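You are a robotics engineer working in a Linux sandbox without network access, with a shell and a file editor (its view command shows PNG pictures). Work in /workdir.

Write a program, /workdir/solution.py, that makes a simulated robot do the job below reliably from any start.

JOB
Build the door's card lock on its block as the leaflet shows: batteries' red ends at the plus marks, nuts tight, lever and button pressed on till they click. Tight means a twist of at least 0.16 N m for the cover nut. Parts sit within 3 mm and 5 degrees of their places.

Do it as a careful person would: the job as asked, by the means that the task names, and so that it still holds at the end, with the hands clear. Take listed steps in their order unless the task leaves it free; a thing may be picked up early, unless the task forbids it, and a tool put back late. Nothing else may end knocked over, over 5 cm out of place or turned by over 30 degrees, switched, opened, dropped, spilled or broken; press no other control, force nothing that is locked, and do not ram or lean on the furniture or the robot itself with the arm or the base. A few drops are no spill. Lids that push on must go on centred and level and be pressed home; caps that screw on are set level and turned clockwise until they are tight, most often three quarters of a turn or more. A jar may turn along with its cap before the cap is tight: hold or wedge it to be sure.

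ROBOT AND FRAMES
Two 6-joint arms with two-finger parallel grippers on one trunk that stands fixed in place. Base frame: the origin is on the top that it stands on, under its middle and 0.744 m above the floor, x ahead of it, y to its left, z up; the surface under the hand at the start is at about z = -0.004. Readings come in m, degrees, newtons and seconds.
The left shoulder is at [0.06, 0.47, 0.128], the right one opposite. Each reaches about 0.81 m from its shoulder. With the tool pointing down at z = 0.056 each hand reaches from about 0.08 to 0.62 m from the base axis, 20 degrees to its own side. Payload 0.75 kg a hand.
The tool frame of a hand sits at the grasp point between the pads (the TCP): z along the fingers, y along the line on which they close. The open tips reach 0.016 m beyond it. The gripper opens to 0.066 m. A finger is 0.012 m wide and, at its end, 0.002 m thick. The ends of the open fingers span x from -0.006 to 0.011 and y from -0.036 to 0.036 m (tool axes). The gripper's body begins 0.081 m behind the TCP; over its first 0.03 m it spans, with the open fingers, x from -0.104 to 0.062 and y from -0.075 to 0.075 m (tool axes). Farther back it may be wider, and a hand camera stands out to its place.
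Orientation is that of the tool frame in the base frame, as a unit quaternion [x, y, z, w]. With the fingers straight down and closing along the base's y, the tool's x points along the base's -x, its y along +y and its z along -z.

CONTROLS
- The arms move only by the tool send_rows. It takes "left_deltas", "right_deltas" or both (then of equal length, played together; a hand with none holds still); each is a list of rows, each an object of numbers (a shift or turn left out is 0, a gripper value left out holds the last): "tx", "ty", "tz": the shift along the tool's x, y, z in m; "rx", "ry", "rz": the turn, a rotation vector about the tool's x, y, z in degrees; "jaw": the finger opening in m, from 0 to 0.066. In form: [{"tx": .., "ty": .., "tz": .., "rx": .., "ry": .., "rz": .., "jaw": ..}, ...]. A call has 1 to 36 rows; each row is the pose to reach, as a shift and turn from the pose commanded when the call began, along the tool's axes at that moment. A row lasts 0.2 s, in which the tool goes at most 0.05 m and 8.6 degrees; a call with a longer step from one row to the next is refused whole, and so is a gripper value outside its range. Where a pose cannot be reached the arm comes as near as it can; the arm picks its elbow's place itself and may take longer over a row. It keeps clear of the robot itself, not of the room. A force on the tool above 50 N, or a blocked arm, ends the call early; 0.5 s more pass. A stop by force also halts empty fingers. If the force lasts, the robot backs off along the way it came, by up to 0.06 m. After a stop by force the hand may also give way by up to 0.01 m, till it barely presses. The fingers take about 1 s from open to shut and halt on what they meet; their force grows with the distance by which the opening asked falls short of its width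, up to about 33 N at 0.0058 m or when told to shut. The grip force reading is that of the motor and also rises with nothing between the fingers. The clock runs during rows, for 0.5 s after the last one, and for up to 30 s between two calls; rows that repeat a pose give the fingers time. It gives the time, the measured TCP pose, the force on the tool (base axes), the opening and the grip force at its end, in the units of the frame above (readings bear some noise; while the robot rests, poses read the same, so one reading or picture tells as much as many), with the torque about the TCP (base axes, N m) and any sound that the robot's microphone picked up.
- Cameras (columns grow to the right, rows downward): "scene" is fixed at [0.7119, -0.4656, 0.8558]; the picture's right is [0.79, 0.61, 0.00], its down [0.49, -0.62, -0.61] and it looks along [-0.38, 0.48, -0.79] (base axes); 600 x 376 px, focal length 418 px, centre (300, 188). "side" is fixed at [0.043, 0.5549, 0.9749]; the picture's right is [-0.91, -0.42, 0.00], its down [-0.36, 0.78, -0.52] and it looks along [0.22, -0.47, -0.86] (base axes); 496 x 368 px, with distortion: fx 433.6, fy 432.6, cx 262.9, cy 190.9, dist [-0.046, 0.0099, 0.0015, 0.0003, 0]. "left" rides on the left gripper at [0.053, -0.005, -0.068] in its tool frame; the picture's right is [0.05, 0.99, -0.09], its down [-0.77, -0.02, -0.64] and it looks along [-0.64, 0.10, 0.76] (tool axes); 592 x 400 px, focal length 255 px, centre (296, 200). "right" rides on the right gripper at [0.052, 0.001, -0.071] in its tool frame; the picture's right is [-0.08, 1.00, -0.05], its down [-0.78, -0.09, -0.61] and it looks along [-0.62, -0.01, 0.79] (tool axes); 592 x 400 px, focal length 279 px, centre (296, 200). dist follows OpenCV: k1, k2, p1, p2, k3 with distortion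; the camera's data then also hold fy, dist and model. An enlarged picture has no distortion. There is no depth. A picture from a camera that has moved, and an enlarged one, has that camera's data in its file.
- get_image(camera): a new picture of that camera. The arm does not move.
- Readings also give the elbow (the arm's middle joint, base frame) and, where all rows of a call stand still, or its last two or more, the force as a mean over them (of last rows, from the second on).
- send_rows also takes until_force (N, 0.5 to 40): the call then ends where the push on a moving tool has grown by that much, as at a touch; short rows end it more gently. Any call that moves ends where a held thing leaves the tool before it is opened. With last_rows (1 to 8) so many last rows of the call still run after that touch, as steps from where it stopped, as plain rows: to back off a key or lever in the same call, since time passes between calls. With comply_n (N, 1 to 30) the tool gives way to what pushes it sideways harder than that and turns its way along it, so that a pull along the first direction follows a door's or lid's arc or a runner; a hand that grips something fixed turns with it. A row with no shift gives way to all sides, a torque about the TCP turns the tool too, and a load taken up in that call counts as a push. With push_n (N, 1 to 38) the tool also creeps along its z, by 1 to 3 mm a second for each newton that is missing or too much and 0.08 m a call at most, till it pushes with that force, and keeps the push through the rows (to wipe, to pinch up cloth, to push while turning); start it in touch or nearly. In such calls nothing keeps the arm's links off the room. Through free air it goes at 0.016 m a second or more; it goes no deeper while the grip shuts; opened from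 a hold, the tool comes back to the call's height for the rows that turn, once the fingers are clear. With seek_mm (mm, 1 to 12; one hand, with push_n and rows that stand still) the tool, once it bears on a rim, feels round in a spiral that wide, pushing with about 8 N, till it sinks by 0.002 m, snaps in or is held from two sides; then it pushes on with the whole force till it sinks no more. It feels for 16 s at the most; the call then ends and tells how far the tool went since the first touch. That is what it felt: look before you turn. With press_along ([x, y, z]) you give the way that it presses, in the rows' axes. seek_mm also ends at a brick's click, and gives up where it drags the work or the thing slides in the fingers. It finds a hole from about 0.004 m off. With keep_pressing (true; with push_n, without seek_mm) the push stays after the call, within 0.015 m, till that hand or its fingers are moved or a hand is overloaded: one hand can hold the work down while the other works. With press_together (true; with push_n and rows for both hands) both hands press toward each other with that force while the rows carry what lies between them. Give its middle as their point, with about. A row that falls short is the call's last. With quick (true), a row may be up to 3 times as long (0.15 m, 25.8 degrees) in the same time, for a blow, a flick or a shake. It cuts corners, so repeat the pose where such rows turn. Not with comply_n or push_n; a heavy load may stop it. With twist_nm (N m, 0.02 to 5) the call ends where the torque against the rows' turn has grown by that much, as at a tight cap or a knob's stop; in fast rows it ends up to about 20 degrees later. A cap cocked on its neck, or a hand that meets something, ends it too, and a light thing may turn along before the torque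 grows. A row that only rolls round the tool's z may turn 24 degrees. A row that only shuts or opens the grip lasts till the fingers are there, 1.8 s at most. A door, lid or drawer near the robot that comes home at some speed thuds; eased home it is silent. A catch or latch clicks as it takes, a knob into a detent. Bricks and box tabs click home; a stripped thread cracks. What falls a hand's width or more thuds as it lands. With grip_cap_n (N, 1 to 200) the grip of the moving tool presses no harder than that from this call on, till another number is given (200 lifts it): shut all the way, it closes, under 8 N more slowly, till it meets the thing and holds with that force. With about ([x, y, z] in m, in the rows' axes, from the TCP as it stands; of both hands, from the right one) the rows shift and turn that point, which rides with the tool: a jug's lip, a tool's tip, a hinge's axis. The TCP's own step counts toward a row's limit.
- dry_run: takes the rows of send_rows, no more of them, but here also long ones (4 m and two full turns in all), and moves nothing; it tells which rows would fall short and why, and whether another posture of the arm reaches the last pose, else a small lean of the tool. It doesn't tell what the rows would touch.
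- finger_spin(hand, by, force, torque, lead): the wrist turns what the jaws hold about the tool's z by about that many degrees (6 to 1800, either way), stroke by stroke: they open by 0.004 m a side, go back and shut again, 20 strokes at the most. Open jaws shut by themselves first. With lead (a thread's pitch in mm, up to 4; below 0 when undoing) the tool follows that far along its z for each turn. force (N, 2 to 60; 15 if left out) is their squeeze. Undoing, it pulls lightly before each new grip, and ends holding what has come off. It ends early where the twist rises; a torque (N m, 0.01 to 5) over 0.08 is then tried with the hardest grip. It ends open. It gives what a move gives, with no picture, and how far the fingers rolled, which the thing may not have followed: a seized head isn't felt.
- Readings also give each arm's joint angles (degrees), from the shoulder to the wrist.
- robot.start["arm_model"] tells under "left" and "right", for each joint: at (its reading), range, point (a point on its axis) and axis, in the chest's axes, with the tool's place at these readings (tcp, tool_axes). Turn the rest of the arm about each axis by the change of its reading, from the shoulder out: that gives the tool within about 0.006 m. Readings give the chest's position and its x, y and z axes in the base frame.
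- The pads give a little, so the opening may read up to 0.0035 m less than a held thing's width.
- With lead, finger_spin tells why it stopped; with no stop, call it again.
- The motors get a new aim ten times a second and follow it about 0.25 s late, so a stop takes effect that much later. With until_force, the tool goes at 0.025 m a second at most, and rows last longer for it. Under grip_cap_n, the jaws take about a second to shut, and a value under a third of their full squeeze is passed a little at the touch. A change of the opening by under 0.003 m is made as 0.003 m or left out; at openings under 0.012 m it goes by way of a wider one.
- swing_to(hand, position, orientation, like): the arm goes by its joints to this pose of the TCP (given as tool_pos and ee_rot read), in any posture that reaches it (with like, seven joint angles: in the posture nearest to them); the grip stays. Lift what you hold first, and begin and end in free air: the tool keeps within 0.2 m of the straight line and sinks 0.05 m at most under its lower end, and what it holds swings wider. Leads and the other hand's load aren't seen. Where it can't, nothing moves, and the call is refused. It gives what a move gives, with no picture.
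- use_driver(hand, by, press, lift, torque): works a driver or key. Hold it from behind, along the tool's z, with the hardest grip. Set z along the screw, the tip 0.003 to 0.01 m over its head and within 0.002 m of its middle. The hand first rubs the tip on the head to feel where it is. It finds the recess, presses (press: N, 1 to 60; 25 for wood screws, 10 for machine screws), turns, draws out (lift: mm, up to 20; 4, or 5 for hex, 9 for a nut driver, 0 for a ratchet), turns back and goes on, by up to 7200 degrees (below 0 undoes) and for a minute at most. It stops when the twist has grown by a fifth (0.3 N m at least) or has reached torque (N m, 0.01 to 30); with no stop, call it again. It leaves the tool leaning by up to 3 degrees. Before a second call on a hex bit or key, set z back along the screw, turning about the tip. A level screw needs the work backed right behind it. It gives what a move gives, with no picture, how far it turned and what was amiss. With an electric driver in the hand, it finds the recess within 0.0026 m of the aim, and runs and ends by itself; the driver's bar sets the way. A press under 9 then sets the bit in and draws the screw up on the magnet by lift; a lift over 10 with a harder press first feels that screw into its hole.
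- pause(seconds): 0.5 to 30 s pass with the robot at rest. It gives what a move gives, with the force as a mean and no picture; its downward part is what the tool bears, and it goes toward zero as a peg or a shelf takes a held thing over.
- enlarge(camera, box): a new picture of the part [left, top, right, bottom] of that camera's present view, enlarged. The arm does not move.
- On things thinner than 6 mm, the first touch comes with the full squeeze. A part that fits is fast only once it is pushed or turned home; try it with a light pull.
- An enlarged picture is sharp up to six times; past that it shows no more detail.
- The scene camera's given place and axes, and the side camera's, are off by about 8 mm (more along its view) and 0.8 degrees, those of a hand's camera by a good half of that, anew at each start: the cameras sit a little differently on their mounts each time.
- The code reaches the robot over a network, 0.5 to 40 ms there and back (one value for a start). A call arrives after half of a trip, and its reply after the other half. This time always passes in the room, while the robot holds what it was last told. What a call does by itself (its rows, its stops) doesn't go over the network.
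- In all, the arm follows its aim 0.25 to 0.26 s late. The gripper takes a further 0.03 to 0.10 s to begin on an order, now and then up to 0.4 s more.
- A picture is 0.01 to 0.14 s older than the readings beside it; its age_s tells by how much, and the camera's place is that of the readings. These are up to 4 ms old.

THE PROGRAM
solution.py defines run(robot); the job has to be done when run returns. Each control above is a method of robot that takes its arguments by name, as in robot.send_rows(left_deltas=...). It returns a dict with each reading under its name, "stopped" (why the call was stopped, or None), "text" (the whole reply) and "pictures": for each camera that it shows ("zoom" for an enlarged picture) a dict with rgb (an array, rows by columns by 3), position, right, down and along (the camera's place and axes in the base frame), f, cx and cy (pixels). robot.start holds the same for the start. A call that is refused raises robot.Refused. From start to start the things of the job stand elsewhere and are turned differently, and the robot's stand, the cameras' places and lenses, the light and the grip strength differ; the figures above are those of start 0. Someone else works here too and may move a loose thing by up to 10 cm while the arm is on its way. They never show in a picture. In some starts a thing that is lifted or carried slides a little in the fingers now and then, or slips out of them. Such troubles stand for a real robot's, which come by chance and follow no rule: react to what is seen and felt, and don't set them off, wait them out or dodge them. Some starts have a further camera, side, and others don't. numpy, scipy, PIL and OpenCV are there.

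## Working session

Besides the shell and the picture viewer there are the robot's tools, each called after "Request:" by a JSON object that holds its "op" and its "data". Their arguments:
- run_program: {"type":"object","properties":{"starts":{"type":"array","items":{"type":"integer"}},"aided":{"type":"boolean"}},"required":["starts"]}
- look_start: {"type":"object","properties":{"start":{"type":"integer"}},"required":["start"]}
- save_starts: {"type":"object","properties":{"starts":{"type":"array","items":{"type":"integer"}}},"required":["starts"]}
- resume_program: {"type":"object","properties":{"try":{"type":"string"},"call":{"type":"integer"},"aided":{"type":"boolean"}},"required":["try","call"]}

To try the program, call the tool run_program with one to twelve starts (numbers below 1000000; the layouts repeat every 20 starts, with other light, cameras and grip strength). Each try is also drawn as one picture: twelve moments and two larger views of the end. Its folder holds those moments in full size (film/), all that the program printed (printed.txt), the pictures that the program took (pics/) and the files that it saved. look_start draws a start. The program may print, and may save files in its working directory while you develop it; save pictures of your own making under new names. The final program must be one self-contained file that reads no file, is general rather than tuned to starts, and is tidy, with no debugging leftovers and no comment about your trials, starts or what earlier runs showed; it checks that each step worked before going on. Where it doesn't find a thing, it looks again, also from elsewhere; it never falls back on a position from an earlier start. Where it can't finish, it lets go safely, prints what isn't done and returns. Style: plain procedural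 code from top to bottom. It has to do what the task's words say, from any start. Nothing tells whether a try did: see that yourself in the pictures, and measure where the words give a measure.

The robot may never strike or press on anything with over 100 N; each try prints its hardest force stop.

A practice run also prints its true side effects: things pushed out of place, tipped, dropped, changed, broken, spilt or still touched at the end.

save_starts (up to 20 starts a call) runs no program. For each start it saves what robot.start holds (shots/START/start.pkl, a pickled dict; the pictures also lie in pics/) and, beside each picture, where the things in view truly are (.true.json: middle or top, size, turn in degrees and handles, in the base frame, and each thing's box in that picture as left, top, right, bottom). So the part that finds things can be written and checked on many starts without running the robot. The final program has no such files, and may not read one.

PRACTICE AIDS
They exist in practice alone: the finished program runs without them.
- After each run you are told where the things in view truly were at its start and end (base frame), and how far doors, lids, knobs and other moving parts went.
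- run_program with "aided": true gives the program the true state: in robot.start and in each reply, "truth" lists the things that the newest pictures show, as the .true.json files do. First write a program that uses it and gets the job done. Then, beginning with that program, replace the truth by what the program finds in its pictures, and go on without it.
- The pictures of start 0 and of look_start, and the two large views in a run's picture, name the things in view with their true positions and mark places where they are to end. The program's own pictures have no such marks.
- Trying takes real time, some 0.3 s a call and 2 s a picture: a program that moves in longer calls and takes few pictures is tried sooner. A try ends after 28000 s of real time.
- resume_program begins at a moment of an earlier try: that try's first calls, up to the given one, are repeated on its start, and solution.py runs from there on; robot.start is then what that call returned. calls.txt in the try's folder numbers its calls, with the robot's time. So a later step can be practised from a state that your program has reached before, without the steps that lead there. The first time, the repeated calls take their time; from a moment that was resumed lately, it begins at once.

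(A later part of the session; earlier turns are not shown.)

```bash
cd /workdir && cat src/f_look.py src/g_plan.py src/h_find.py
```

```text
# ---------------------------------------------------------------- looking through the hand cameras

def camera_at(arm):
    return tool_at(arm) @ arm['mount']


def snap(arm, points=None, most=6.0):
    """A picture from the hand's camera; given points (base frame), enlarged to the part of the view that holds them."""
    robot, name, size = arm['robot'], arm['name'], arm['size']
    if points is None:
        return prepare(robot.get_image(camera=name)['pictures'][name])
    lens = {'f': arm['lens']['f'], 'centre': np.array([arm['lens']['cx'], arm['lens']['cy']])}
    at = np.clip(project(lens, carry(inverse(camera_at(arm)), points)), 0, size)
    half = size / 2 * np.clip((np.ptp(at, axis=0) / size).max(), 1 / most, 0.95)
    middle = np.clip((at.min(0) + at.max(0)) / 2, half, size - half)
    return prepare(robot.enlarge(camera=name, box=[float(v) for v in (*(middle - half), *(middle + half))])['pictures']['zoom'])


def panorama(arm):
    """The half of the camera's view that the fingers leave free, at twice the size."""
    width, height = (int(v) // 2 for v in arm['size'])
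    halves = [arm['robot'].enlarge(camera=arm['name'], box=[left, 0, left + width, height])['pictures']['zoom'] for left in (0, width)]
    return prepare(dict(halves[0], rgb=np.hstack([half['rgb'] for half in halves])))


def around(points, margin):
    """The points, each pushed out by a margin along all three axes."""
    return (np.reshape(points, (-1, 1, 3)) + np.vstack([np.eye(3), -np.eye(3)]) * margin).reshape(-1, 3)


def finger_screen(arm):
    return shape(*finger_pieces(arm['opening'], FINGER)), inverse(arm['mount']), 1.0 * MM


def find_mount(arm):
    """Corrects the camera's given place on the gripper from the look of the fingers."""
    fingers, given = shape(*finger_pieces(arm['opening'], FINGER[:2], (0, 1, 3, 4, 7))), inverse(arm['mount'])
    pictures = [snap(arm, around(carry(tool_at(arm), fingers['points']), 6 * MM), 2.0)]
    facing = frame(np.diag([1, -1, -1]), carry(given, (0, 0, 0.012)))
    tries = search(pictures[0], fingers, [shift(0, 0, d * MM) @ given for d in range(-20, 21, 2)], facing, 0.016, 0.5 * MM, keep=8)
    fits = [fit(pictures, fingers, pose, reach=2 * MM, prior=stiffness(10, 10, 0.4, 0.4), expected=given) for _, pose in tries]
    pose, share, _ = max(fits, key=lambda f: f[1], default=(given, 0, None))
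    if share > 0.45:
        arm['mount'] = inverse(pose)
    return share > 0.45


def find_block(arm, picture, guess, radius, yaws):
    """The block's pose in the camera's frame, sought round a guess (base frame), with its share and firmness."""
    seen, screens = inverse(camera_at(arm)) @ guess, [finger_screen(arm)]
    tries = search(picture, BLOCK, [seen @ turn(EZ, yaw) for yaw in yaws], seen, radius, max(radius / 45, 1.5 * MM), screens, 6)
    fits = [fit([picture], BLOCK, pose, screens, min(12 * MM, radius / 2)) for _, pose in tries]
    return max(fits, key=lambda f: f[1], default=(seen, 0, None))


def calibrate_arms(work):
    """Finds the joints' offsets, the shoulders' shifts and the block's pose that best explain all views of the block."""
    arms, first = list(work['arms'].values()), work['block']

    def misses(x):
        for arm, y in zip(arms, x[:18].reshape(2, 9)):
            arm['offsets'], arm['base'] = y[:6], y[6:] * MM
        work['block'] = nudge(first, np.r_[x[18:21] * MM, 0, 0, np.radians(x[21])])
        steps = np.array([gap(work['block'], tool_at(arm, q) @ arm['mount'] @ seen) for arm, q, seen in work['views']])
        steps = steps / np.r_[[0.7 * MM] * 3, np.radians([0.3, 0.3, 0.15])]
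        return np.r_[steps.ravel(), x[:18] / np.tile([0.7, 0.7, 0.7, 2.5, 2.5, 3, 2, 2, 1.5], 2)]

    start = np.r_[np.concatenate([np.r_[arm['offsets'], arm['base'] / MM] for arm in arms]), np.zeros(4)]
    misses(least_squares(misses, start, loss='soft_l1', f_scale=2).x)

# ---------------------------------------------------------------- choosing holds and ways

FINGER_TIP, PAD_MIDDLE, PAD_HALF = 16 * MM, 3 * MM, 6 * MM
PICK_RISE, APPROACH_GAP, RELEASE_GAP = 48 * MM, 13 * MM, 5 * MM
TILTS = tuple(range(-56, 57, 8))


def body_of(item):
    return PARTS[item['kind']]['body']


def middle_of(kind, pose):
    return carry(pose, np.array(PARTS[kind]['middle']) * MM)


def hand_of(opening):
    return hand_bulk(round(min(opening, OPEN) / MM))


def obstacles(work, skip=()):
    """The shapes and poses of all that stands on the table, but for the items to skip."""
    fixed = [(body, work['block']) for body in (BLOCK, BOARD, TABLE, FIXTURES, LEAFLET)] + [(ROBOT_FEET, np.eye(4))]
    loose = [item for item in work['items'] if item['pose'] is not None and not any(item is other for other in skip)]
    return fixed + [(body_of(item), item['pose']) for item in loose]


def on_board(work, points):
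    """How far inside the board's edge each point lies, seen from above."""
    return -outside(carry(inverse(work['block']), np.reshape(points, (-1, 3))) * (1, 1, 0), {'planes': BOARD['planes'][:, :4]})


def rested(work, kind, pose):
    """The pose raised or lowered till the part touches the board or the table."""
    points = carry(pose, PARTS[kind]['body']['points'])
    ground = work['block'][2, 3] + np.where(on_board(work, points) > 0, BOARD_TOP, TABLE_TOP) * MM
    return shift(0, 0, (ground - points[:, 2]).max()) @ pose


def hold_pose(grip, yaw, tilt):
    """The tool's pose in the part's frame, leaning by tilt about the line on which the fingers close."""
    slant = np.radians(tilt)
    depth = max((grip['at'][2] - grip['low'] - PAD_HALF * abs(np.sin(slant))) / np.cos(slant), 3 * MM)
    return shift(grip['at']) @ turn(EZ, yaw) @ turn(EY, tilt) @ DOWN @ shift(-PAD_MIDDLE, 0, depth - FINGER_TIP)


def lifted(tool, height):
    """The tool's pose moved up, as nearly straight as the plane between the fingers allows."""
    return shift(unit(EZ - tool[:3, 1] * tool[2, 1]) * height) @ tool


def strain(arm, tool, rise, roll=0):
    """A cost for the arm's posture at a pose and at a rise above it; infinite if one is out of reach or leaves no room to roll."""
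    cost = (angle(tool[:3, 2], -EZ) / 25) ** 2
    for pose in (tool, lifted(tool, rise)):
        q = joints_for(arm, pose)
        if min(joint_room(q), JOINT_HIGH[5] - arm['sense'] * q[5] - roll) < 2:
            return np.inf
        cost += (max(58 - q[2], 0) / 18) ** 2 + (max(20 - min((q - JOINT_LOW).min(), (JOINT_HIGH - q).min()), 0) / 18) ** 2
    return cost


def squeeze(tool, opening, things):
    """A cost for how little room the hand has at a pose and on its way up; infinite if it would touch."""
    hand = hand_of(opening)
    if clearance(hand, tool, things, 1 * MM) < 0.2 * MM:
        return np.inf
    room = min(clearance(hand, lifted(tool, height), things, 7 * MM) for height in (6 * MM, 20 * MM, 40 * MM))
    return np.inf if room < 0.5 * MM else (7 - room / MM) ** 2 / 8


def cheapest(options):
    """The best of some options (cost, further cost, choice); the further cost is a function, called only where it can matter."""
    best = (np.inf, None)
    for cost, further, choice in sorted(options, key=lambda option: option[0]):
        if cost >= best[0]:
            break
        best = min(best, (cost + further(), choice), key=lambda pair: pair[0])
    return best


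def seats_for(work, item, goal, hold):
    """The poses that count as the goal, with a cost for each: turned by the part's symmetry, and leaning where that may be."""
    turned = [goal['pose'] @ turn(EZ, yaw) for yaw in range(0, 360, PARTS[item['kind']]['period'] or 15)]
    leaning = [(1 + (by / 16) ** 2, rested(work, item['kind'], pose @ turn(hold[:3, 1], by))) for pose in turned for by in goal.get('leans', ())]
    return [(0, pose) for pose in turned] + leaning


def best_seat(work, arm, item, goal, hold, width):
    """The best pose in which to put down a part that is held like this, with its cost."""
    nested = [other for other in work['items'] if item['kind'] == 'battery' and other['step'] is not None]
    things = obstacles(work, [item] + nested)
    return cheapest([(cost + strain(arm, pose @ hold, goal['hover'], goal.get('roll', 0)), functools.partial(squeeze, pose @ hold, width + RELEASE_GAP, things), pose)
                     for cost, pose in seats_for(work, item, goal, hold)])


def best_move(work, item, start, goal):
    """The best way to carry a part from a pose to a goal, with its cost: the arm, the grip and the tool's pose on the part."""
    things, period, known, options = obstacles(work, [item]), PARTS[item['kind']]['period'] or 15, {}, []

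    def further(arm, grip, hold, key):
        if key not in known:
            known[key] = best_seat(work, arm, item, goal, hold, grip['width'])[0]
        return known[key] + (squeeze(start @ hold, grip['width'] + APPROACH_GAP, things) if known[key] < np.inf else 0)

    for arm in work['arms'].values():
        for grip in PARTS[item['kind']]['grips']:
            for tilt in goal.get('tilts', TILTS):
                for yaw in grip['yaws']:
                    hold, key = hold_pose(grip, yaw, tilt), (arm['name'], grip['width'], tilt, yaw % period)
                    options.append((strain(arm, start @ hold, PICK_RISE), functools.partial(further, arm, grip, hold, key), (arm, grip, hold)))
    return cheapest(options)


def free_spots(work, item):
    """Poses in which the part would stand flat and clear of all else, within the reach of both arms."""
    kind, body = item['kind'], body_of(item)
    things = [thing for thing in obstacles(work, [item]) if thing[0] is not BOARD and thing[0] is not TABLE]
    places = [(x, y) for x in np.arange(0.13, 0.36, 0.015) for y in np.arange(-0.12, 0.121, 0.03)]
    spots = []
    for yaw in range(0, PARTS[kind]['period'] or 1, 45):
        found = []
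        for x, y in sorted(places, key=lambda p: np.hypot(p[0] - 0.24, p[1] / 2)):
            pose = rested(work, kind, shift(x, y, 0) @ turn(EZ, heading(work['block'][:3, 0]) + yaw) @ shift(-body['middle']))
            inside = on_board(work, carry(pose, body['points']))
            flat = inside.min() > 2 * MM or inside.max() < -15 * MM
            apart = all(np.linalg.norm(pose[:3, 3] - other[:3, 3]) > 0.05 for other in found)
            if flat and apart and len(found) < 3 and clearance(body, pose, things) > 18 * MM:
                found.append(pose)
        spots += found
    return spots


def plan_move(work, item, goal):
    """The next carry that brings a part towards its goal: straight there, or first to a spot from where that is easier."""
    cost, move = best_move(work, item, item['pose'], goal)
    best = (cost, move, goal)
    if cost > 9:
        leans = (-24, -12, 12, 24) if item['pose'][2, 2] < 0.7 else ()
        onward = [(best_move(work, item, pose, goal)[0], pose) for pose in free_spots(work, item)]
        for later, pose in sorted(onward, key=lambda pair: pair[0]):
            if later + 4 < best[0]:
                stop = {'pose': pose, 'hover': 30 * MM, 'leans': leans}
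                cost, move = best_move(work, item, item['pose'], stop)
                best = min(best, (cost + later + 3, move, stop), key=lambda plan: plan[0])
    if best[0] == np.inf:
        raise Trouble(f"the {item['kind']} lies where no hand can take it")
    return (*best[1], best[2])


def raised(arm, q, height):
    """A posture that holds the hand higher by about so much."""
    straight_up = joints_for(arm, shift(0, 0, height) @ tool_at(arm, q))
    if joint_room(straight_up) > 8:
        return straight_up
    back = np.degrees(height / np.linalg.norm(tool_at(arm, q)[:2, 3] - arm['shoulder'][:2]))
    return np.clip(q + (0, -back, 0, 0, back, 0), JOINT_LOW, JOINT_HIGH)


def travel(work, arm, goal):
    """Takes the hand to a pose by a way that keeps it and its load clear of everything."""
    other = next(a for a in work['arms'].values() if a is not arm)
    things = obstacles(work, [arm['held']['item']] if arm['held'] else []) + [(hand_of(OPEN), tool_at(other))]
    bodies = [(hand_of(max(arm['opening'], arm['jaw'])), np.eye(4))]
    if arm['held']:
        bodies.append((body_of(arm['held']['item']), arm['held']['pose']))

    def room(q):
        return min(clearance(body, tool_at(arm, q) @ place, things, 20 * MM) for body, place in bodies)

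    if arm['lost'] and room(arm['q']) > 10 * MM:
        regain_track(arm)
    arm['trim'] = np.eye(4)
    start, end = arm['q'], joints_for(arm, goal)
    if joint_room(end) < 0:
        raise Trouble('a pose is out of reach')
    need, routes = min(20 * MM, 0.9 * room(start), 0.9 * room(end)), []
    for first, last in ((0, 0), (0, 0.06), (0.06, 0), (0.06, 0.06), (0.12, 0.06), (0.06, 0.12), (0.12, 0.12), (0.2, 0.2)):
        stops = [start] + [raised(arm, q, height) for q, height in ((start, first), (end, last)) if height] + [end]
        path = [q for a, b in zip(stops, stops[1:]) for q in sweep(arm, a, b)]
        routes.append((min(map(room, path)), path))
        if routes[-1][0] >= need:
            break
    least, path = max(routes, key=lambda route: route[0])
    if least < min(need, 4 * MM):
        raise Trouble('there is no clear way for the hand')
    if follow(arm, path)['stopped']:
        raise Trouble('the hand met something on its way')
    arm['parked'] = False


def park(work, arm):
    if not arm.get('parked'):
        travel(work, arm, shift(0.29, 0.42 * arm['side'], 0.21) @ turn(EZ, -20 * arm['side']) @ DOWN)
        arm['parked'] = True


def take_turn(work, arm):
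    """Gets the other arm out of this one's way."""
    park(work, next(a for a in work['arms'].values() if a is not arm))

# ---------------------------------------------------------------- finding the loose parts

SURVEY = ((0.14, 0.25, -10, 0), (0.25, 0.25, 3, 0), (0.37, 0.25, 12, 0), (0.51, 0.25, 25, 0),
          (0.32, 0.42, 12, -50), (0.2, 0.1, 22, -75), (0.42, 0.08, 30, -50), (0.5, 0.45, 20, 0))


def survey_pose(arm, spot, slant, yaw):
    """The tool's pose that has a spot in the middle of the camera's free half, looking along a heading at a slant from straight down."""
    facing = turn(EZ, yaw) @ turn(EY, -slant - 19) @ frame(np.column_stack([EY, EX, -EZ]), (0, 0, 0))
    return shift(spot) @ facing @ shift(0, 0.107, -0.312) @ inverse(arm['mount'])


def squared(kind, pose):
    """The same pose, with a round part's free turn chosen so that its y axis lies level."""
    if kind == 'battery':
        side = unit(np.cross(EZ, pose[:3, 0]))
        upright = np.column_stack([pose[:3, 0], side, np.cross(pose[:3, 0], side)])
        return frame(upright, middle_of(kind, pose)) @ shift(-np.array(PARTS[kind]['middle']) * MM)
    if PARTS[kind]['period'] == 0 and pose[2, 2] < 0.98:
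        return pose @ turn(EZ, wrap(heading(pose[2, :2]), 180))
    return pose


def nearest_turn(kind, pose, like):
    """Of the poses that look the same as this one, that which is nearest to another."""
    period, apart = PARTS[kind]['period'], heading((inverse(pose) @ like)[:2, 0])
    return pose @ turn(EZ, period * round(apart / period) if period else apart)


def postures(work, kind, spot):
    """The poses in which a part can rest with its middle over a spot."""
    part, turns = PARTS[kind], []
    for rest, period in [(np.eye(4), part['period'])] + [(turn(EX, by), 360) for by in part.get('tips', ())]:
        turns += [turn(EZ, yaw) @ rest for yaw in np.arange(0, period or 1, np.clip(0.25 / part['body']['radius'], 3, 15))]
    inside = on_board(work, spot + np.array([0 * EX, EX, EY]) * MM)
    if -part['body']['radius'] - 10 * MM < inside[0] < 12 * MM:
        edge = np.cross(np.r_[inside[1:] - inside[0], 0], EZ)
        turns += [turn(edge, by) @ rest for by in part.get('overhangs', ()) for rest in turns if rest[2, 2] > 0.999]
    return [rested(work, kind, shift(spot) @ rest @ shift(-np.array(part['middle']) * MM)) for rest in turns]


def screens_for(work, arm, spot, skip):
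    """What may hide a spot from the hand's camera, with poses in the camera's frame."""
    camera = camera_at(arm)
    sight = np.linspace(spot, camera[:3, 3], 12)
    near = [(body, pose) for body, pose in obstacles(work, skip)
            if body is not BOARD and body is not TABLE and outside(carry(inverse(pose), sight), body).min() < 0.07]
    return [finger_screen(arm)] + [(body, inverse(camera) @ pose, 0.0) for body, pose in near]


def fit_loose(picture, kind, pose, camera, screens, reach, tilt):
    """Fits a part that rests at about this pose (base frame), give or take a tilt.  Gives its pose and share."""
    seen = inverse(camera) @ pose
    prior = stiffness(10, 1.5, 15, tilt, camera[2, :3], seen[:3, :3] @ PARTS[kind]['body']['middle'])
    seen, share, _ = fit([picture], PARTS[kind]['body'], seen, screens, reach, prior)
    return squared(kind, camera @ seen), share


def look_for(work, picture, camera, kind, spot, radius, screens):
    """The best fit of a part within a radius of a spot: its pose and share."""
    poses, eye = postures(work, kind, spot), inverse(camera)
    ground = eye @ shift(middle_of(kind, poses[0]))
    cell = max(0.8 * MM, PARTS[kind]['body']['radius'] / 60, ground[2, 3] / picture['f'])
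    tries = search(picture, PARTS[kind]['body'], [eye @ pose for pose in poses], ground, radius, cell, screens, 6)
    fits = [fit_loose(picture, kind, rested(work, kind, camera @ pose), camera, screens, 3 * MM, 5) for _, pose in tries]
    return max(fits, key=lambda f: f[1], default=(None, 0))


def measure(work, arm, item):
    """Looks at a loose part from where the hand is and updates its pose.  Says whether it is there."""
    kind, camera = item['kind'], camera_at(arm)
    spot = middle_of(kind, item['pose'])
    picture, screens = snap(arm, around(carry(item['pose'], body_of(item)['points']), 12 * MM)), screens_for(work, arm, spot, [item])
    found = fit_loose(picture, kind, item['pose'], camera, screens, 2.5 * MM, 3)
    if not item.get('measured') or found[1] < 0.9 * item['measured']:
        found = max(found, look_for(work, picture, camera, kind, spot, 15 * MM, screens), key=lambda f: f[1])
    if found[1] < PARTS[kind].get('least', 0.35):
        return False
    item['pose'], item['measured'] = squared(kind, nearest_turn(kind, found[0], item['pose'])), found[1]
    return True
```

```bash
cd /workdir && cat src/i_work.py src/j_start.py
```

```text
# ---------------------------------------------------------------- taking and putting parts

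def pick(work, item, goal):
    """Takes a part up with the hand and hold that suit its goal.  Gives that arm, and where it is to put the part."""
    for _ in range(4):
        arm, grip, hold, stop = plan_move(work, item, goal)
        before = item['pose']
        take_turn(work, arm)
        arm['jaw'] = min(grip['width'] + APPROACH_GAP, OPEN)
        travel(work, arm, lifted(before @ hold, PICK_RISE))
        if not measure(work, arm, item):
            raise Trouble(f"the {item['kind']} is not where it was")
        change = gap(before @ hold, item['pose'] @ hold)
        if np.linalg.norm(change[:3]) < 10 * MM and np.linalg.norm(change[3:]) < np.radians(8):
            break
    else:
        raise Trouble(f"the {item['kind']} can't be made out")
    top = carry(item['pose'], body_of(item)['points'])[:, 2].max() - carry(item['pose'] @ hold, (0, 0, FINGER_TIP))[2]
    glide(arm, lifted(item['pose'] @ hold, top + 8 * MM))
    before = item['pose']
    if not measure(work, arm, item) or np.linalg.norm(gap(before @ hold, item['pose'] @ hold)[:3]) > 4 * MM:
        raise Trouble(f"the {item['kind']} has moved")
    settle(arm, item['pose'] @ hold, 1.0 * MM, 0.006)
    set_jaw(arm, 0)
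    in_hand, pinch = inverse(tool_at(arm)) @ item['pose'], carry(inverse(hold), grip['at'])
    in_hand = shift(0, -carry(in_hand, grip['at'])[1], 0) @ in_hand
    arm['held'] = {'item': item, 'pose': in_hand, 'pinch': pinch, 'width': grip['width'], 'share': 0}
    check_grip(arm)
    arm['load'] = PARTS[item['kind']].get('weight', 0)
    glide(arm, lifted(tool_at(arm), 12 * MM), 0.005, free=False)
    glide(arm, lifted(tool_at(arm), PICK_RISE - 12 * MM))
    measure_held(work, arm, held_picture(arm))
    return arm, stop


def check_grip(arm):
    if not -4.5 * MM < arm['opening'] - arm['held']['width'] < 2.5 * MM:
        raise Trouble(f"the {arm['held']['item']['kind']} is not in the fingers as it should be")


def held_picture(arm, also=()):
    """A picture of the part in the fingers, and of some further points."""
    points = carry(tool_at(arm) @ arm['held']['pose'], body_of(arm['held']['item'])['points'])
    return snap(arm, np.vstack([around(points, 8 * MM), *also]))


def measure_held(work, arm, picture):
    """Updates the pose of the part in the fingers from a picture."""
    check_grip(arm)
    held, eye = arm['held'], inverse(arm['mount'])
    body, expected = body_of(held['item']), eye @ held['pose']
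    prior = stiffness(1.0, 0.5, 3, 1.5, eye[:3, 1], carry(eye, held['pinch']) - expected[:3, 3])
    seen, share, _ = fit([picture], body, expected, [finger_screen(arm)], 2.2 * MM + 0.02 * body['radius'], prior)
    if share < 0.25:
        raise Trouble(f"the {held['item']['kind']} can't be made out in the fingers")
    held['pose'], held['share'] = arm['mount'] @ seen, share


def lock_shape(work):
    """The block with the parts that are on it so far, in the block's frame."""
    back = inverse(work['block'])
    return joined([(BLOCK, np.eye(4))] + [(body_of(item), back @ item['pose']) for item in work['items'] if item['step']])


def measure_lock(work, arm, picture, spread):
    """Trims the arm's reckoning, by about spread (mm) at most, so that it agrees with a picture of the lock.

    Says whether the lock was made out."""
    screens = [finger_screen(arm)]
    if arm['held']:
        screens.append((body_of(arm['held']['item']), inverse(arm['mount']) @ arm['held']['pose'], 1.5 * MM))
    camera = camera_at(arm)
    expected = inverse(camera) @ work['block']
    prior = stiffness(spread, spread, 0.2 * spread, 0.15 * spread, camera[2, :3], inverse(arm['mount'])[:3, 3] - expected[:3, 3])
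    seen, share, _ = fit([picture], lock_shape(work), expected, screens, (1 + spread) * MM, prior)
    if share > 0.35:
        arm['trim'] = work['block'] @ inverse(seen) @ inverse(camera) @ arm['trim']
    return share > 0.35


def goal_of(work, step):
    """Where a step's part belongs, given how the part that carries it has come to sit."""
    pose = work['block'] @ step['seat']
    for item in work['items']:
        if item['step'] and item['kind'] == step.get('on'):
            meant = work['block'] @ item['step']['seat']
            pose = nearest_turn(item['kind'], item['pose'], meant) @ inverse(meant) @ pose
    return dict(step, pose=shift(0, 0, step.get('short', 0)) @ pose)


def let_go(work, arm, rise):
    """Opens the fingers a little and takes the hand up."""
    held = arm['held']
    held['item']['pose'], arm['held'], arm['load'] = tool_at(arm) @ held['pose'], None, 0
    set_jaw(arm, held['width'] + RELEASE_GAP)
    glide(arm, lifted(tool_at(arm), 14 * MM), 0.005, free=False)
    glide(arm, lifted(tool_at(arm), rise - 14 * MM))


def seat_for_held(work, arm, goal):
    held = arm['held']
    cost, seat = best_seat(work, arm, held['item'], goal, inverse(held['pose']), held['width'])
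    if cost == np.inf:
        raise Trouble(f"the {held['item']['kind']} can't be put in as it is held")
    return seat


def put_down(work, arm, stop):
    """Stands the held part on a free spot."""
    held, seat = arm['held'], seat_for_held(work, arm, stop)
    travel(work, arm, lifted(seat @ inverse(held['pose']), stop['hover']))
    measure_held(work, arm, held_picture(arm))
    glide(arm, lifted(seat @ inverse(held['pose']), 6 * MM))
    glide(arm, lifted(seat @ inverse(held['pose']), -1.5 * MM), 0.003, free=False)
    relax(arm)
    let_go(work, arm, PICK_RISE)
    item = held['item']
    item['pose'], item['measured'] = rested(work, item['kind'], seat @ lean(EZ, seat[2, :3])), 0


def over_seat(arm, seat, height):
    """The tool's pose that has the held part at a height over its seat."""
    pose = arm['held']['pose']
    if PARTS[arm['held']['item']['kind']]['period'] == 0:
        pose = nearest_turn(arm['held']['item']['kind'], pose, inverse(tool_at(arm)) @ seat)
    return seat @ shift(0, 0, height) @ inverse(pose)


def offset_from(arm, seat):
    """Where the held part's foot is in its seat's frame."""
    return (inverse(seat) @ tool_at(arm) @ arm['held']['pose'])[:3, 3]


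def look_at_seat(work, arm, seat, spread):
    picture = held_picture(arm, [around(seat[:3, 3], 35 * MM)])
    measure_held(work, arm, picture)
    return measure_lock(work, arm, picture, spread)


def come_over(work, arm, goal, seat):
    """Takes the held part over its seat, with the arm's reckoning trimmed there or, if the part hides the lock, beside it."""
    for aside in (0, 50, 80)[goal.get('first_view', 0):]:
        travel(work, arm, shift(goal['hover'] * EZ - aside * MM * work['block'][:3, 1]) @ seat @ inverse(arm['held']['pose']))
        if look_at_seat(work, arm, seat, 3):
            if aside:
                glide(arm, over_seat(arm, seat, goal['hover']))
            return
    raise Trouble("the lock can't be made out")


def enter(work, arm, seat, entry, above, bite):
    """Lines the held part up by eye from above the height at which it meets a pin or hole, and lowers it past that height."""
    for _ in range(4):
        glide(arm, over_seat(arm, seat, entry + above))
        look_at_seat(work, arm, seat, 0.6)
        for height in (0.6 * above, 0.3 * above):
            glide(arm, over_seat(arm, seat, entry + height), 0.004)
        glide(arm, over_seat(arm, seat, entry - bite - 3.5 * MM), 0.003, free=False)
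        if offset_from(arm, seat)[2] < entry - bite:
            return
    raise Trouble(f"the {arm['held']['item']['kind']} won't go into its place")


def insert(work, arm, goal):
    """Brings the held part over its place and lowers it till it sits."""
    seat, arm['clicked'] = seat_for_held(work, arm, goal), False
    come_over(work, arm, goal, seat)
    enter(work, arm, seat, goal['entry'], 8 * MM, goal.get('bite', 3.5 * MM))
    if 'then' in goal:
        enter(work, arm, seat, goal['then'], 4 * MM, 9 * MM)
    if goal['kind'] != 'nut':
        glide(arm, over_seat(arm, seat, 0), 0.006, free=False)
        bear_down(arm, over_seat(arm, seat, 0), (3, 10, 18, 26), -3 * MM if goal.get('clicks') else 1.2 * MM)
    return seat


def bear_down(arm, goal, forces, within):
    """Presses harder and harder, till something clicks or the tool is within so much of a pose's height, and eases off."""
    for force in forces:
        if press(arm, goal, force + arm['load'])['stopped'] or arm['clicked']:
            break
        if np.linalg.norm(arm['force']) > 39 or gap(goal, tool_at(arm))[2] < within:
            break
    if arm['clicked']:
        send(arm, [{'tz': 0}] * 15)
        press(arm, goal, 4 + arm['load'])
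    else:
        relax(arm)


def tamp(work, arm, item, within):
    """Presses a part home with the nearly shut fingertips."""
    top, options = PARTS[item['kind']]['top'], []
    things = obstacles(work, [other for other in work['items'] if other['kind'] in (item['kind'], 'holder')])
    for yaw in top['yaws']:
        for tilt in range(-24, 25, 8):
            goal = item['pose'] @ shift(top['at']) @ turn(EZ, yaw) @ turn(EY, tilt) @ DOWN
            goal = goal @ shift(5 * MM * np.sign(tilt) - PAD_MIDDLE, 0, -FINGER_TIP)
            effort = strain(arm, goal, 35 * MM) + np.abs(joints_for(arm, goal) - arm['q']).max() / 200
            options.append((effort, functools.partial(squeeze, goal, 3 * MM, things), goal))
    goal = cheapest(options)[1]
    if goal is None:
        raise Trouble(f"the {item['kind']} can't be pressed")
    set_jaw(arm, 3 * MM)
    travel(work, arm, shift(0, 0, 25 * MM) @ goal)
    measure_lock(work, arm, snap(arm, around(item['pose'][:3, 3], 60 * MM)), 2)
    settle(arm, shift(0, 0, 12 * MM) @ goal, 1.2 * MM)
    glide(arm, shift(0, 0, 1 * MM) @ goal, 0.004, free=False)
    bear_down(arm, goal, (8, 16, 23, 29, 34, 38), within)
    glide(arm, shift(0, 0, 12 * MM) @ goal, 0.005, free=False)
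    arm['jaw'] = OPEN
    glide(arm, lifted(goal, 35 * MM))


def stroke(arm, centre, free_run, running):
    """Grips a nut and turns it about its axis as far as the wrist goes: freely for so many degrees, then in steps till it is tight.

    running collects the twists read while it runs easily.  Gives the most twist that it took beyond those."""
    set_jaw(arm, 0)
    start, end = shift(-centre) @ tool_at(arm), 158 - arm['sense'] * arm['q'][5]

    def swivel(a, b, **options):
        poses = [shift(centre - EZ * NUT_PITCH * by / 360) @ turn(EZ, -by) @ start for by in ramp(a, b, 7)]
        return follow(arm, [joints_for(arm, pose) for pose in poses], free=False, **options)['stopped']

    turned, rises = np.clip(free_run, 0, end), [0]
    stopped = turned > 0 and swivel(0, turned, twist_nm=0.18)
    while not stopped and turned < end and rises[-1] < TWIST_AIM:
        by = np.clip((TWIST_AIM - rises[-1]) / 0.016, 2.5, 12 if turned else 3)
        stopped, turned = swivel(turned, turned + by), turned + by
        rise = twist_on(arm, 0) - np.median(running)
        rises.append(twist_on(arm, 3) - np.median(running) if rise > 0.07 else rise)
        if rises[-1] > 0.08:
            end = min(end, turned + 20)
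        else:
            running.append(twist_on(arm, 0))
    return max(rises)


def reach_back(work, arm, item):
    """Opens the fingers from a nut, winds the wrist back and sets them round the nut where it is now seen."""
    grip = PARTS['nut']['grips'][0]
    set_jaw(arm, grip['width'] + 18 * MM)
    if arm['lost']:
        regain_track(arm)
    roll(arm, -165 - arm['sense'] * arm['q'][5])
    camera = camera_at(arm)
    picture = snap(arm, around(middle_of('nut', item['pose']), 25 * MM))
    seen, share, _ = fit([picture], body_of(item), inverse(camera) @ item['pose'], [finger_screen(arm)], 3 * MM,
                         stiffness(3, 1, 10, 0.3, camera[2, :3]))
    if share < 0.35:
        raise Trouble('the nut is not on its stud')
    item['pose'] = frame(item['pose'][:3, :3], (camera @ seen)[:3, 3])
    hold = hold_pose(grip, heading(-tool_at(arm)[:3, 0]), 0)
    settle(arm, shift(item['pose'][:3, 3] + 1 * MM * EZ) @ hold, 1.0 * MM)
    relax(arm)


def tighten(work, arm, seat):
    """Screws the held nut down its stud till it is tight, and takes the hand off it."""
    item, running, twists = arm['held']['item'], [0.04, 0.06], []
    item['pose'], arm['held'] = seat @ shift(offset_from(arm, seat)), None
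    for _ in range(13):
        height = item['pose'][2, 3] - seat[2, 3]
        twists.append(stroke(arm, item['pose'][:3, 3], (height - 0.7 * MM) / NUT_PITCH * 360, running))
        if twists[-1] >= TWIST_AIM or sum(twist > TWIST_LEAST for twist in twists) == 3:
            set_jaw(arm, OPEN)
            glide(arm, lifted(tool_at(arm), 40 * MM), 0.008, free=False)
            return
        item['pose'] = shift(0, 0, -min(height, 0.8 * NUT_PITCH)) @ item['pose']
        reach_back(work, arm, item)
    raise Trouble("the nut won't get tight")


def check_seated(work, arm, item, step):
    """Measures a part that was put into the lock, and books it if it sits as it should."""
    picture = snap(arm, around(carry(item['pose'], body_of(item)['points']), 25 * MM))
    item['step'] = step
    measure_lock(work, arm, picture, 1.5)
    camera = camera_at(arm)
    expected = inverse(camera) @ item['pose']
    prior = stiffness(0.6, 0.6, 4, 1.5, camera[2, :3])
    seen, share, _ = fit([picture], body_of(item), expected, screens_for(work, arm, item['pose'][:3, 3], [item]), 2 * MM, prior)
    item['pose'] = squared(item['kind'], camera @ seen)
    return share


def do_step(work, step):
    item = next(item for item in work['items'] if item['kind'] == step['kind'] and not item['step'])
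    goal = goal_of(work, step)
    for _ in range(4):
        arm, stop = pick(work, item, goal)
        if stop is goal:
            break
        put_down(work, arm, stop)
    seat = insert(work, arm, goal)
    if step['kind'] == 'nut':
        tighten(work, arm, seat)
    else:
        let_go(work, arm, max(goal['hover'], 40 * MM))
    item['pose'] = shift(0, 0, -step.get('short', 0)) @ seat
    item['step'] = step
    if 'top' in PARTS[step['kind']] and not arm['clicked']:
        tamp(work, arm, item, -3 * MM if step.get('clicks') else 0.5 * MM)
    check_seated(work, arm, item, step)

# ---------------------------------------------------------------- getting to know the arms and the block

def view_pose(arm, spot, yaw, tilt, roll, far):
    """The tool's pose that has a spot at a distance in the part of the camera's view that the fingers leave free."""
    facing = turn(EZ, yaw) @ turn(EX, roll) @ turn(EY, tilt) @ DOWN
    return shift(spot - carry(facing @ arm['mount'], unit(np.array([0, -0.38, 1])) * far)) @ facing


def study_block(work, arm):
    """Looks at the block from several sides, to find it and the errors in this arm's readings."""
    side, count = arm['side'], 0
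    for x, yaw, tilt, roll, far in ((60, -10, -10, 0, 0.29), (60, -70, -20, 0, 0.26), (100, -120, -5, 10, 0.24), (80, -30, -30, -15, 0.24),
                                    (90, 30, 0, -15, 0.24), (70, -40, 0, -20, 0.21), (110, 150, 25, 0, 0.22), (110, -170, 20, 15, 0.22)):
        q = joints_for(arm, view_pose(arm, carry(work['block'], (-side * x * MM, 0, 0)), yaw * side, tilt, roll * side, far))
        if joint_room(q) < 0:
            continue
        follow(arm, sweep(arm, arm['q'], q))
        known = bool(work['views'])
        seen, share, _ = find_block(arm, snap(arm), work['block'], 0.04 if known else 0.13, range(-8, 9, 2) if known else range(-21, 22, 3))
        if share > 0.42:
            if not known:
                pose = camera_at(arm) @ seen
                work['block'] = shift(pose[:3, 3]) @ turn(EZ, heading(pose[:3, 0]))
            work['views'].append((arm, arm['q'], seen))
            calibrate_arms(work)
            count += 1
    arm['parked'] = False
    if count < 2:
        raise Trouble('the block was not found')


def get_ready(robot):
    arms = {name: new_arm(robot, name) for name in ('left', 'right')}
    work = {'arms': arms, 'views': [], 'items': [], 'block': shift(0.4, 0.03, 0.052) @ turn(EZ, -90)}
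    for arm in arms.values():
        follow(arm, sweep(arm, arm['q'], joints_for(arm, shift(0.29, 0.42 * arm['side'], 0.21) @ turn(EZ, -20 * arm['side']) @ DOWN)))
        find_mount(arm)
    for arm in arms.values():
        study_block(work, arm)
        park(work, arm)
    return work
```

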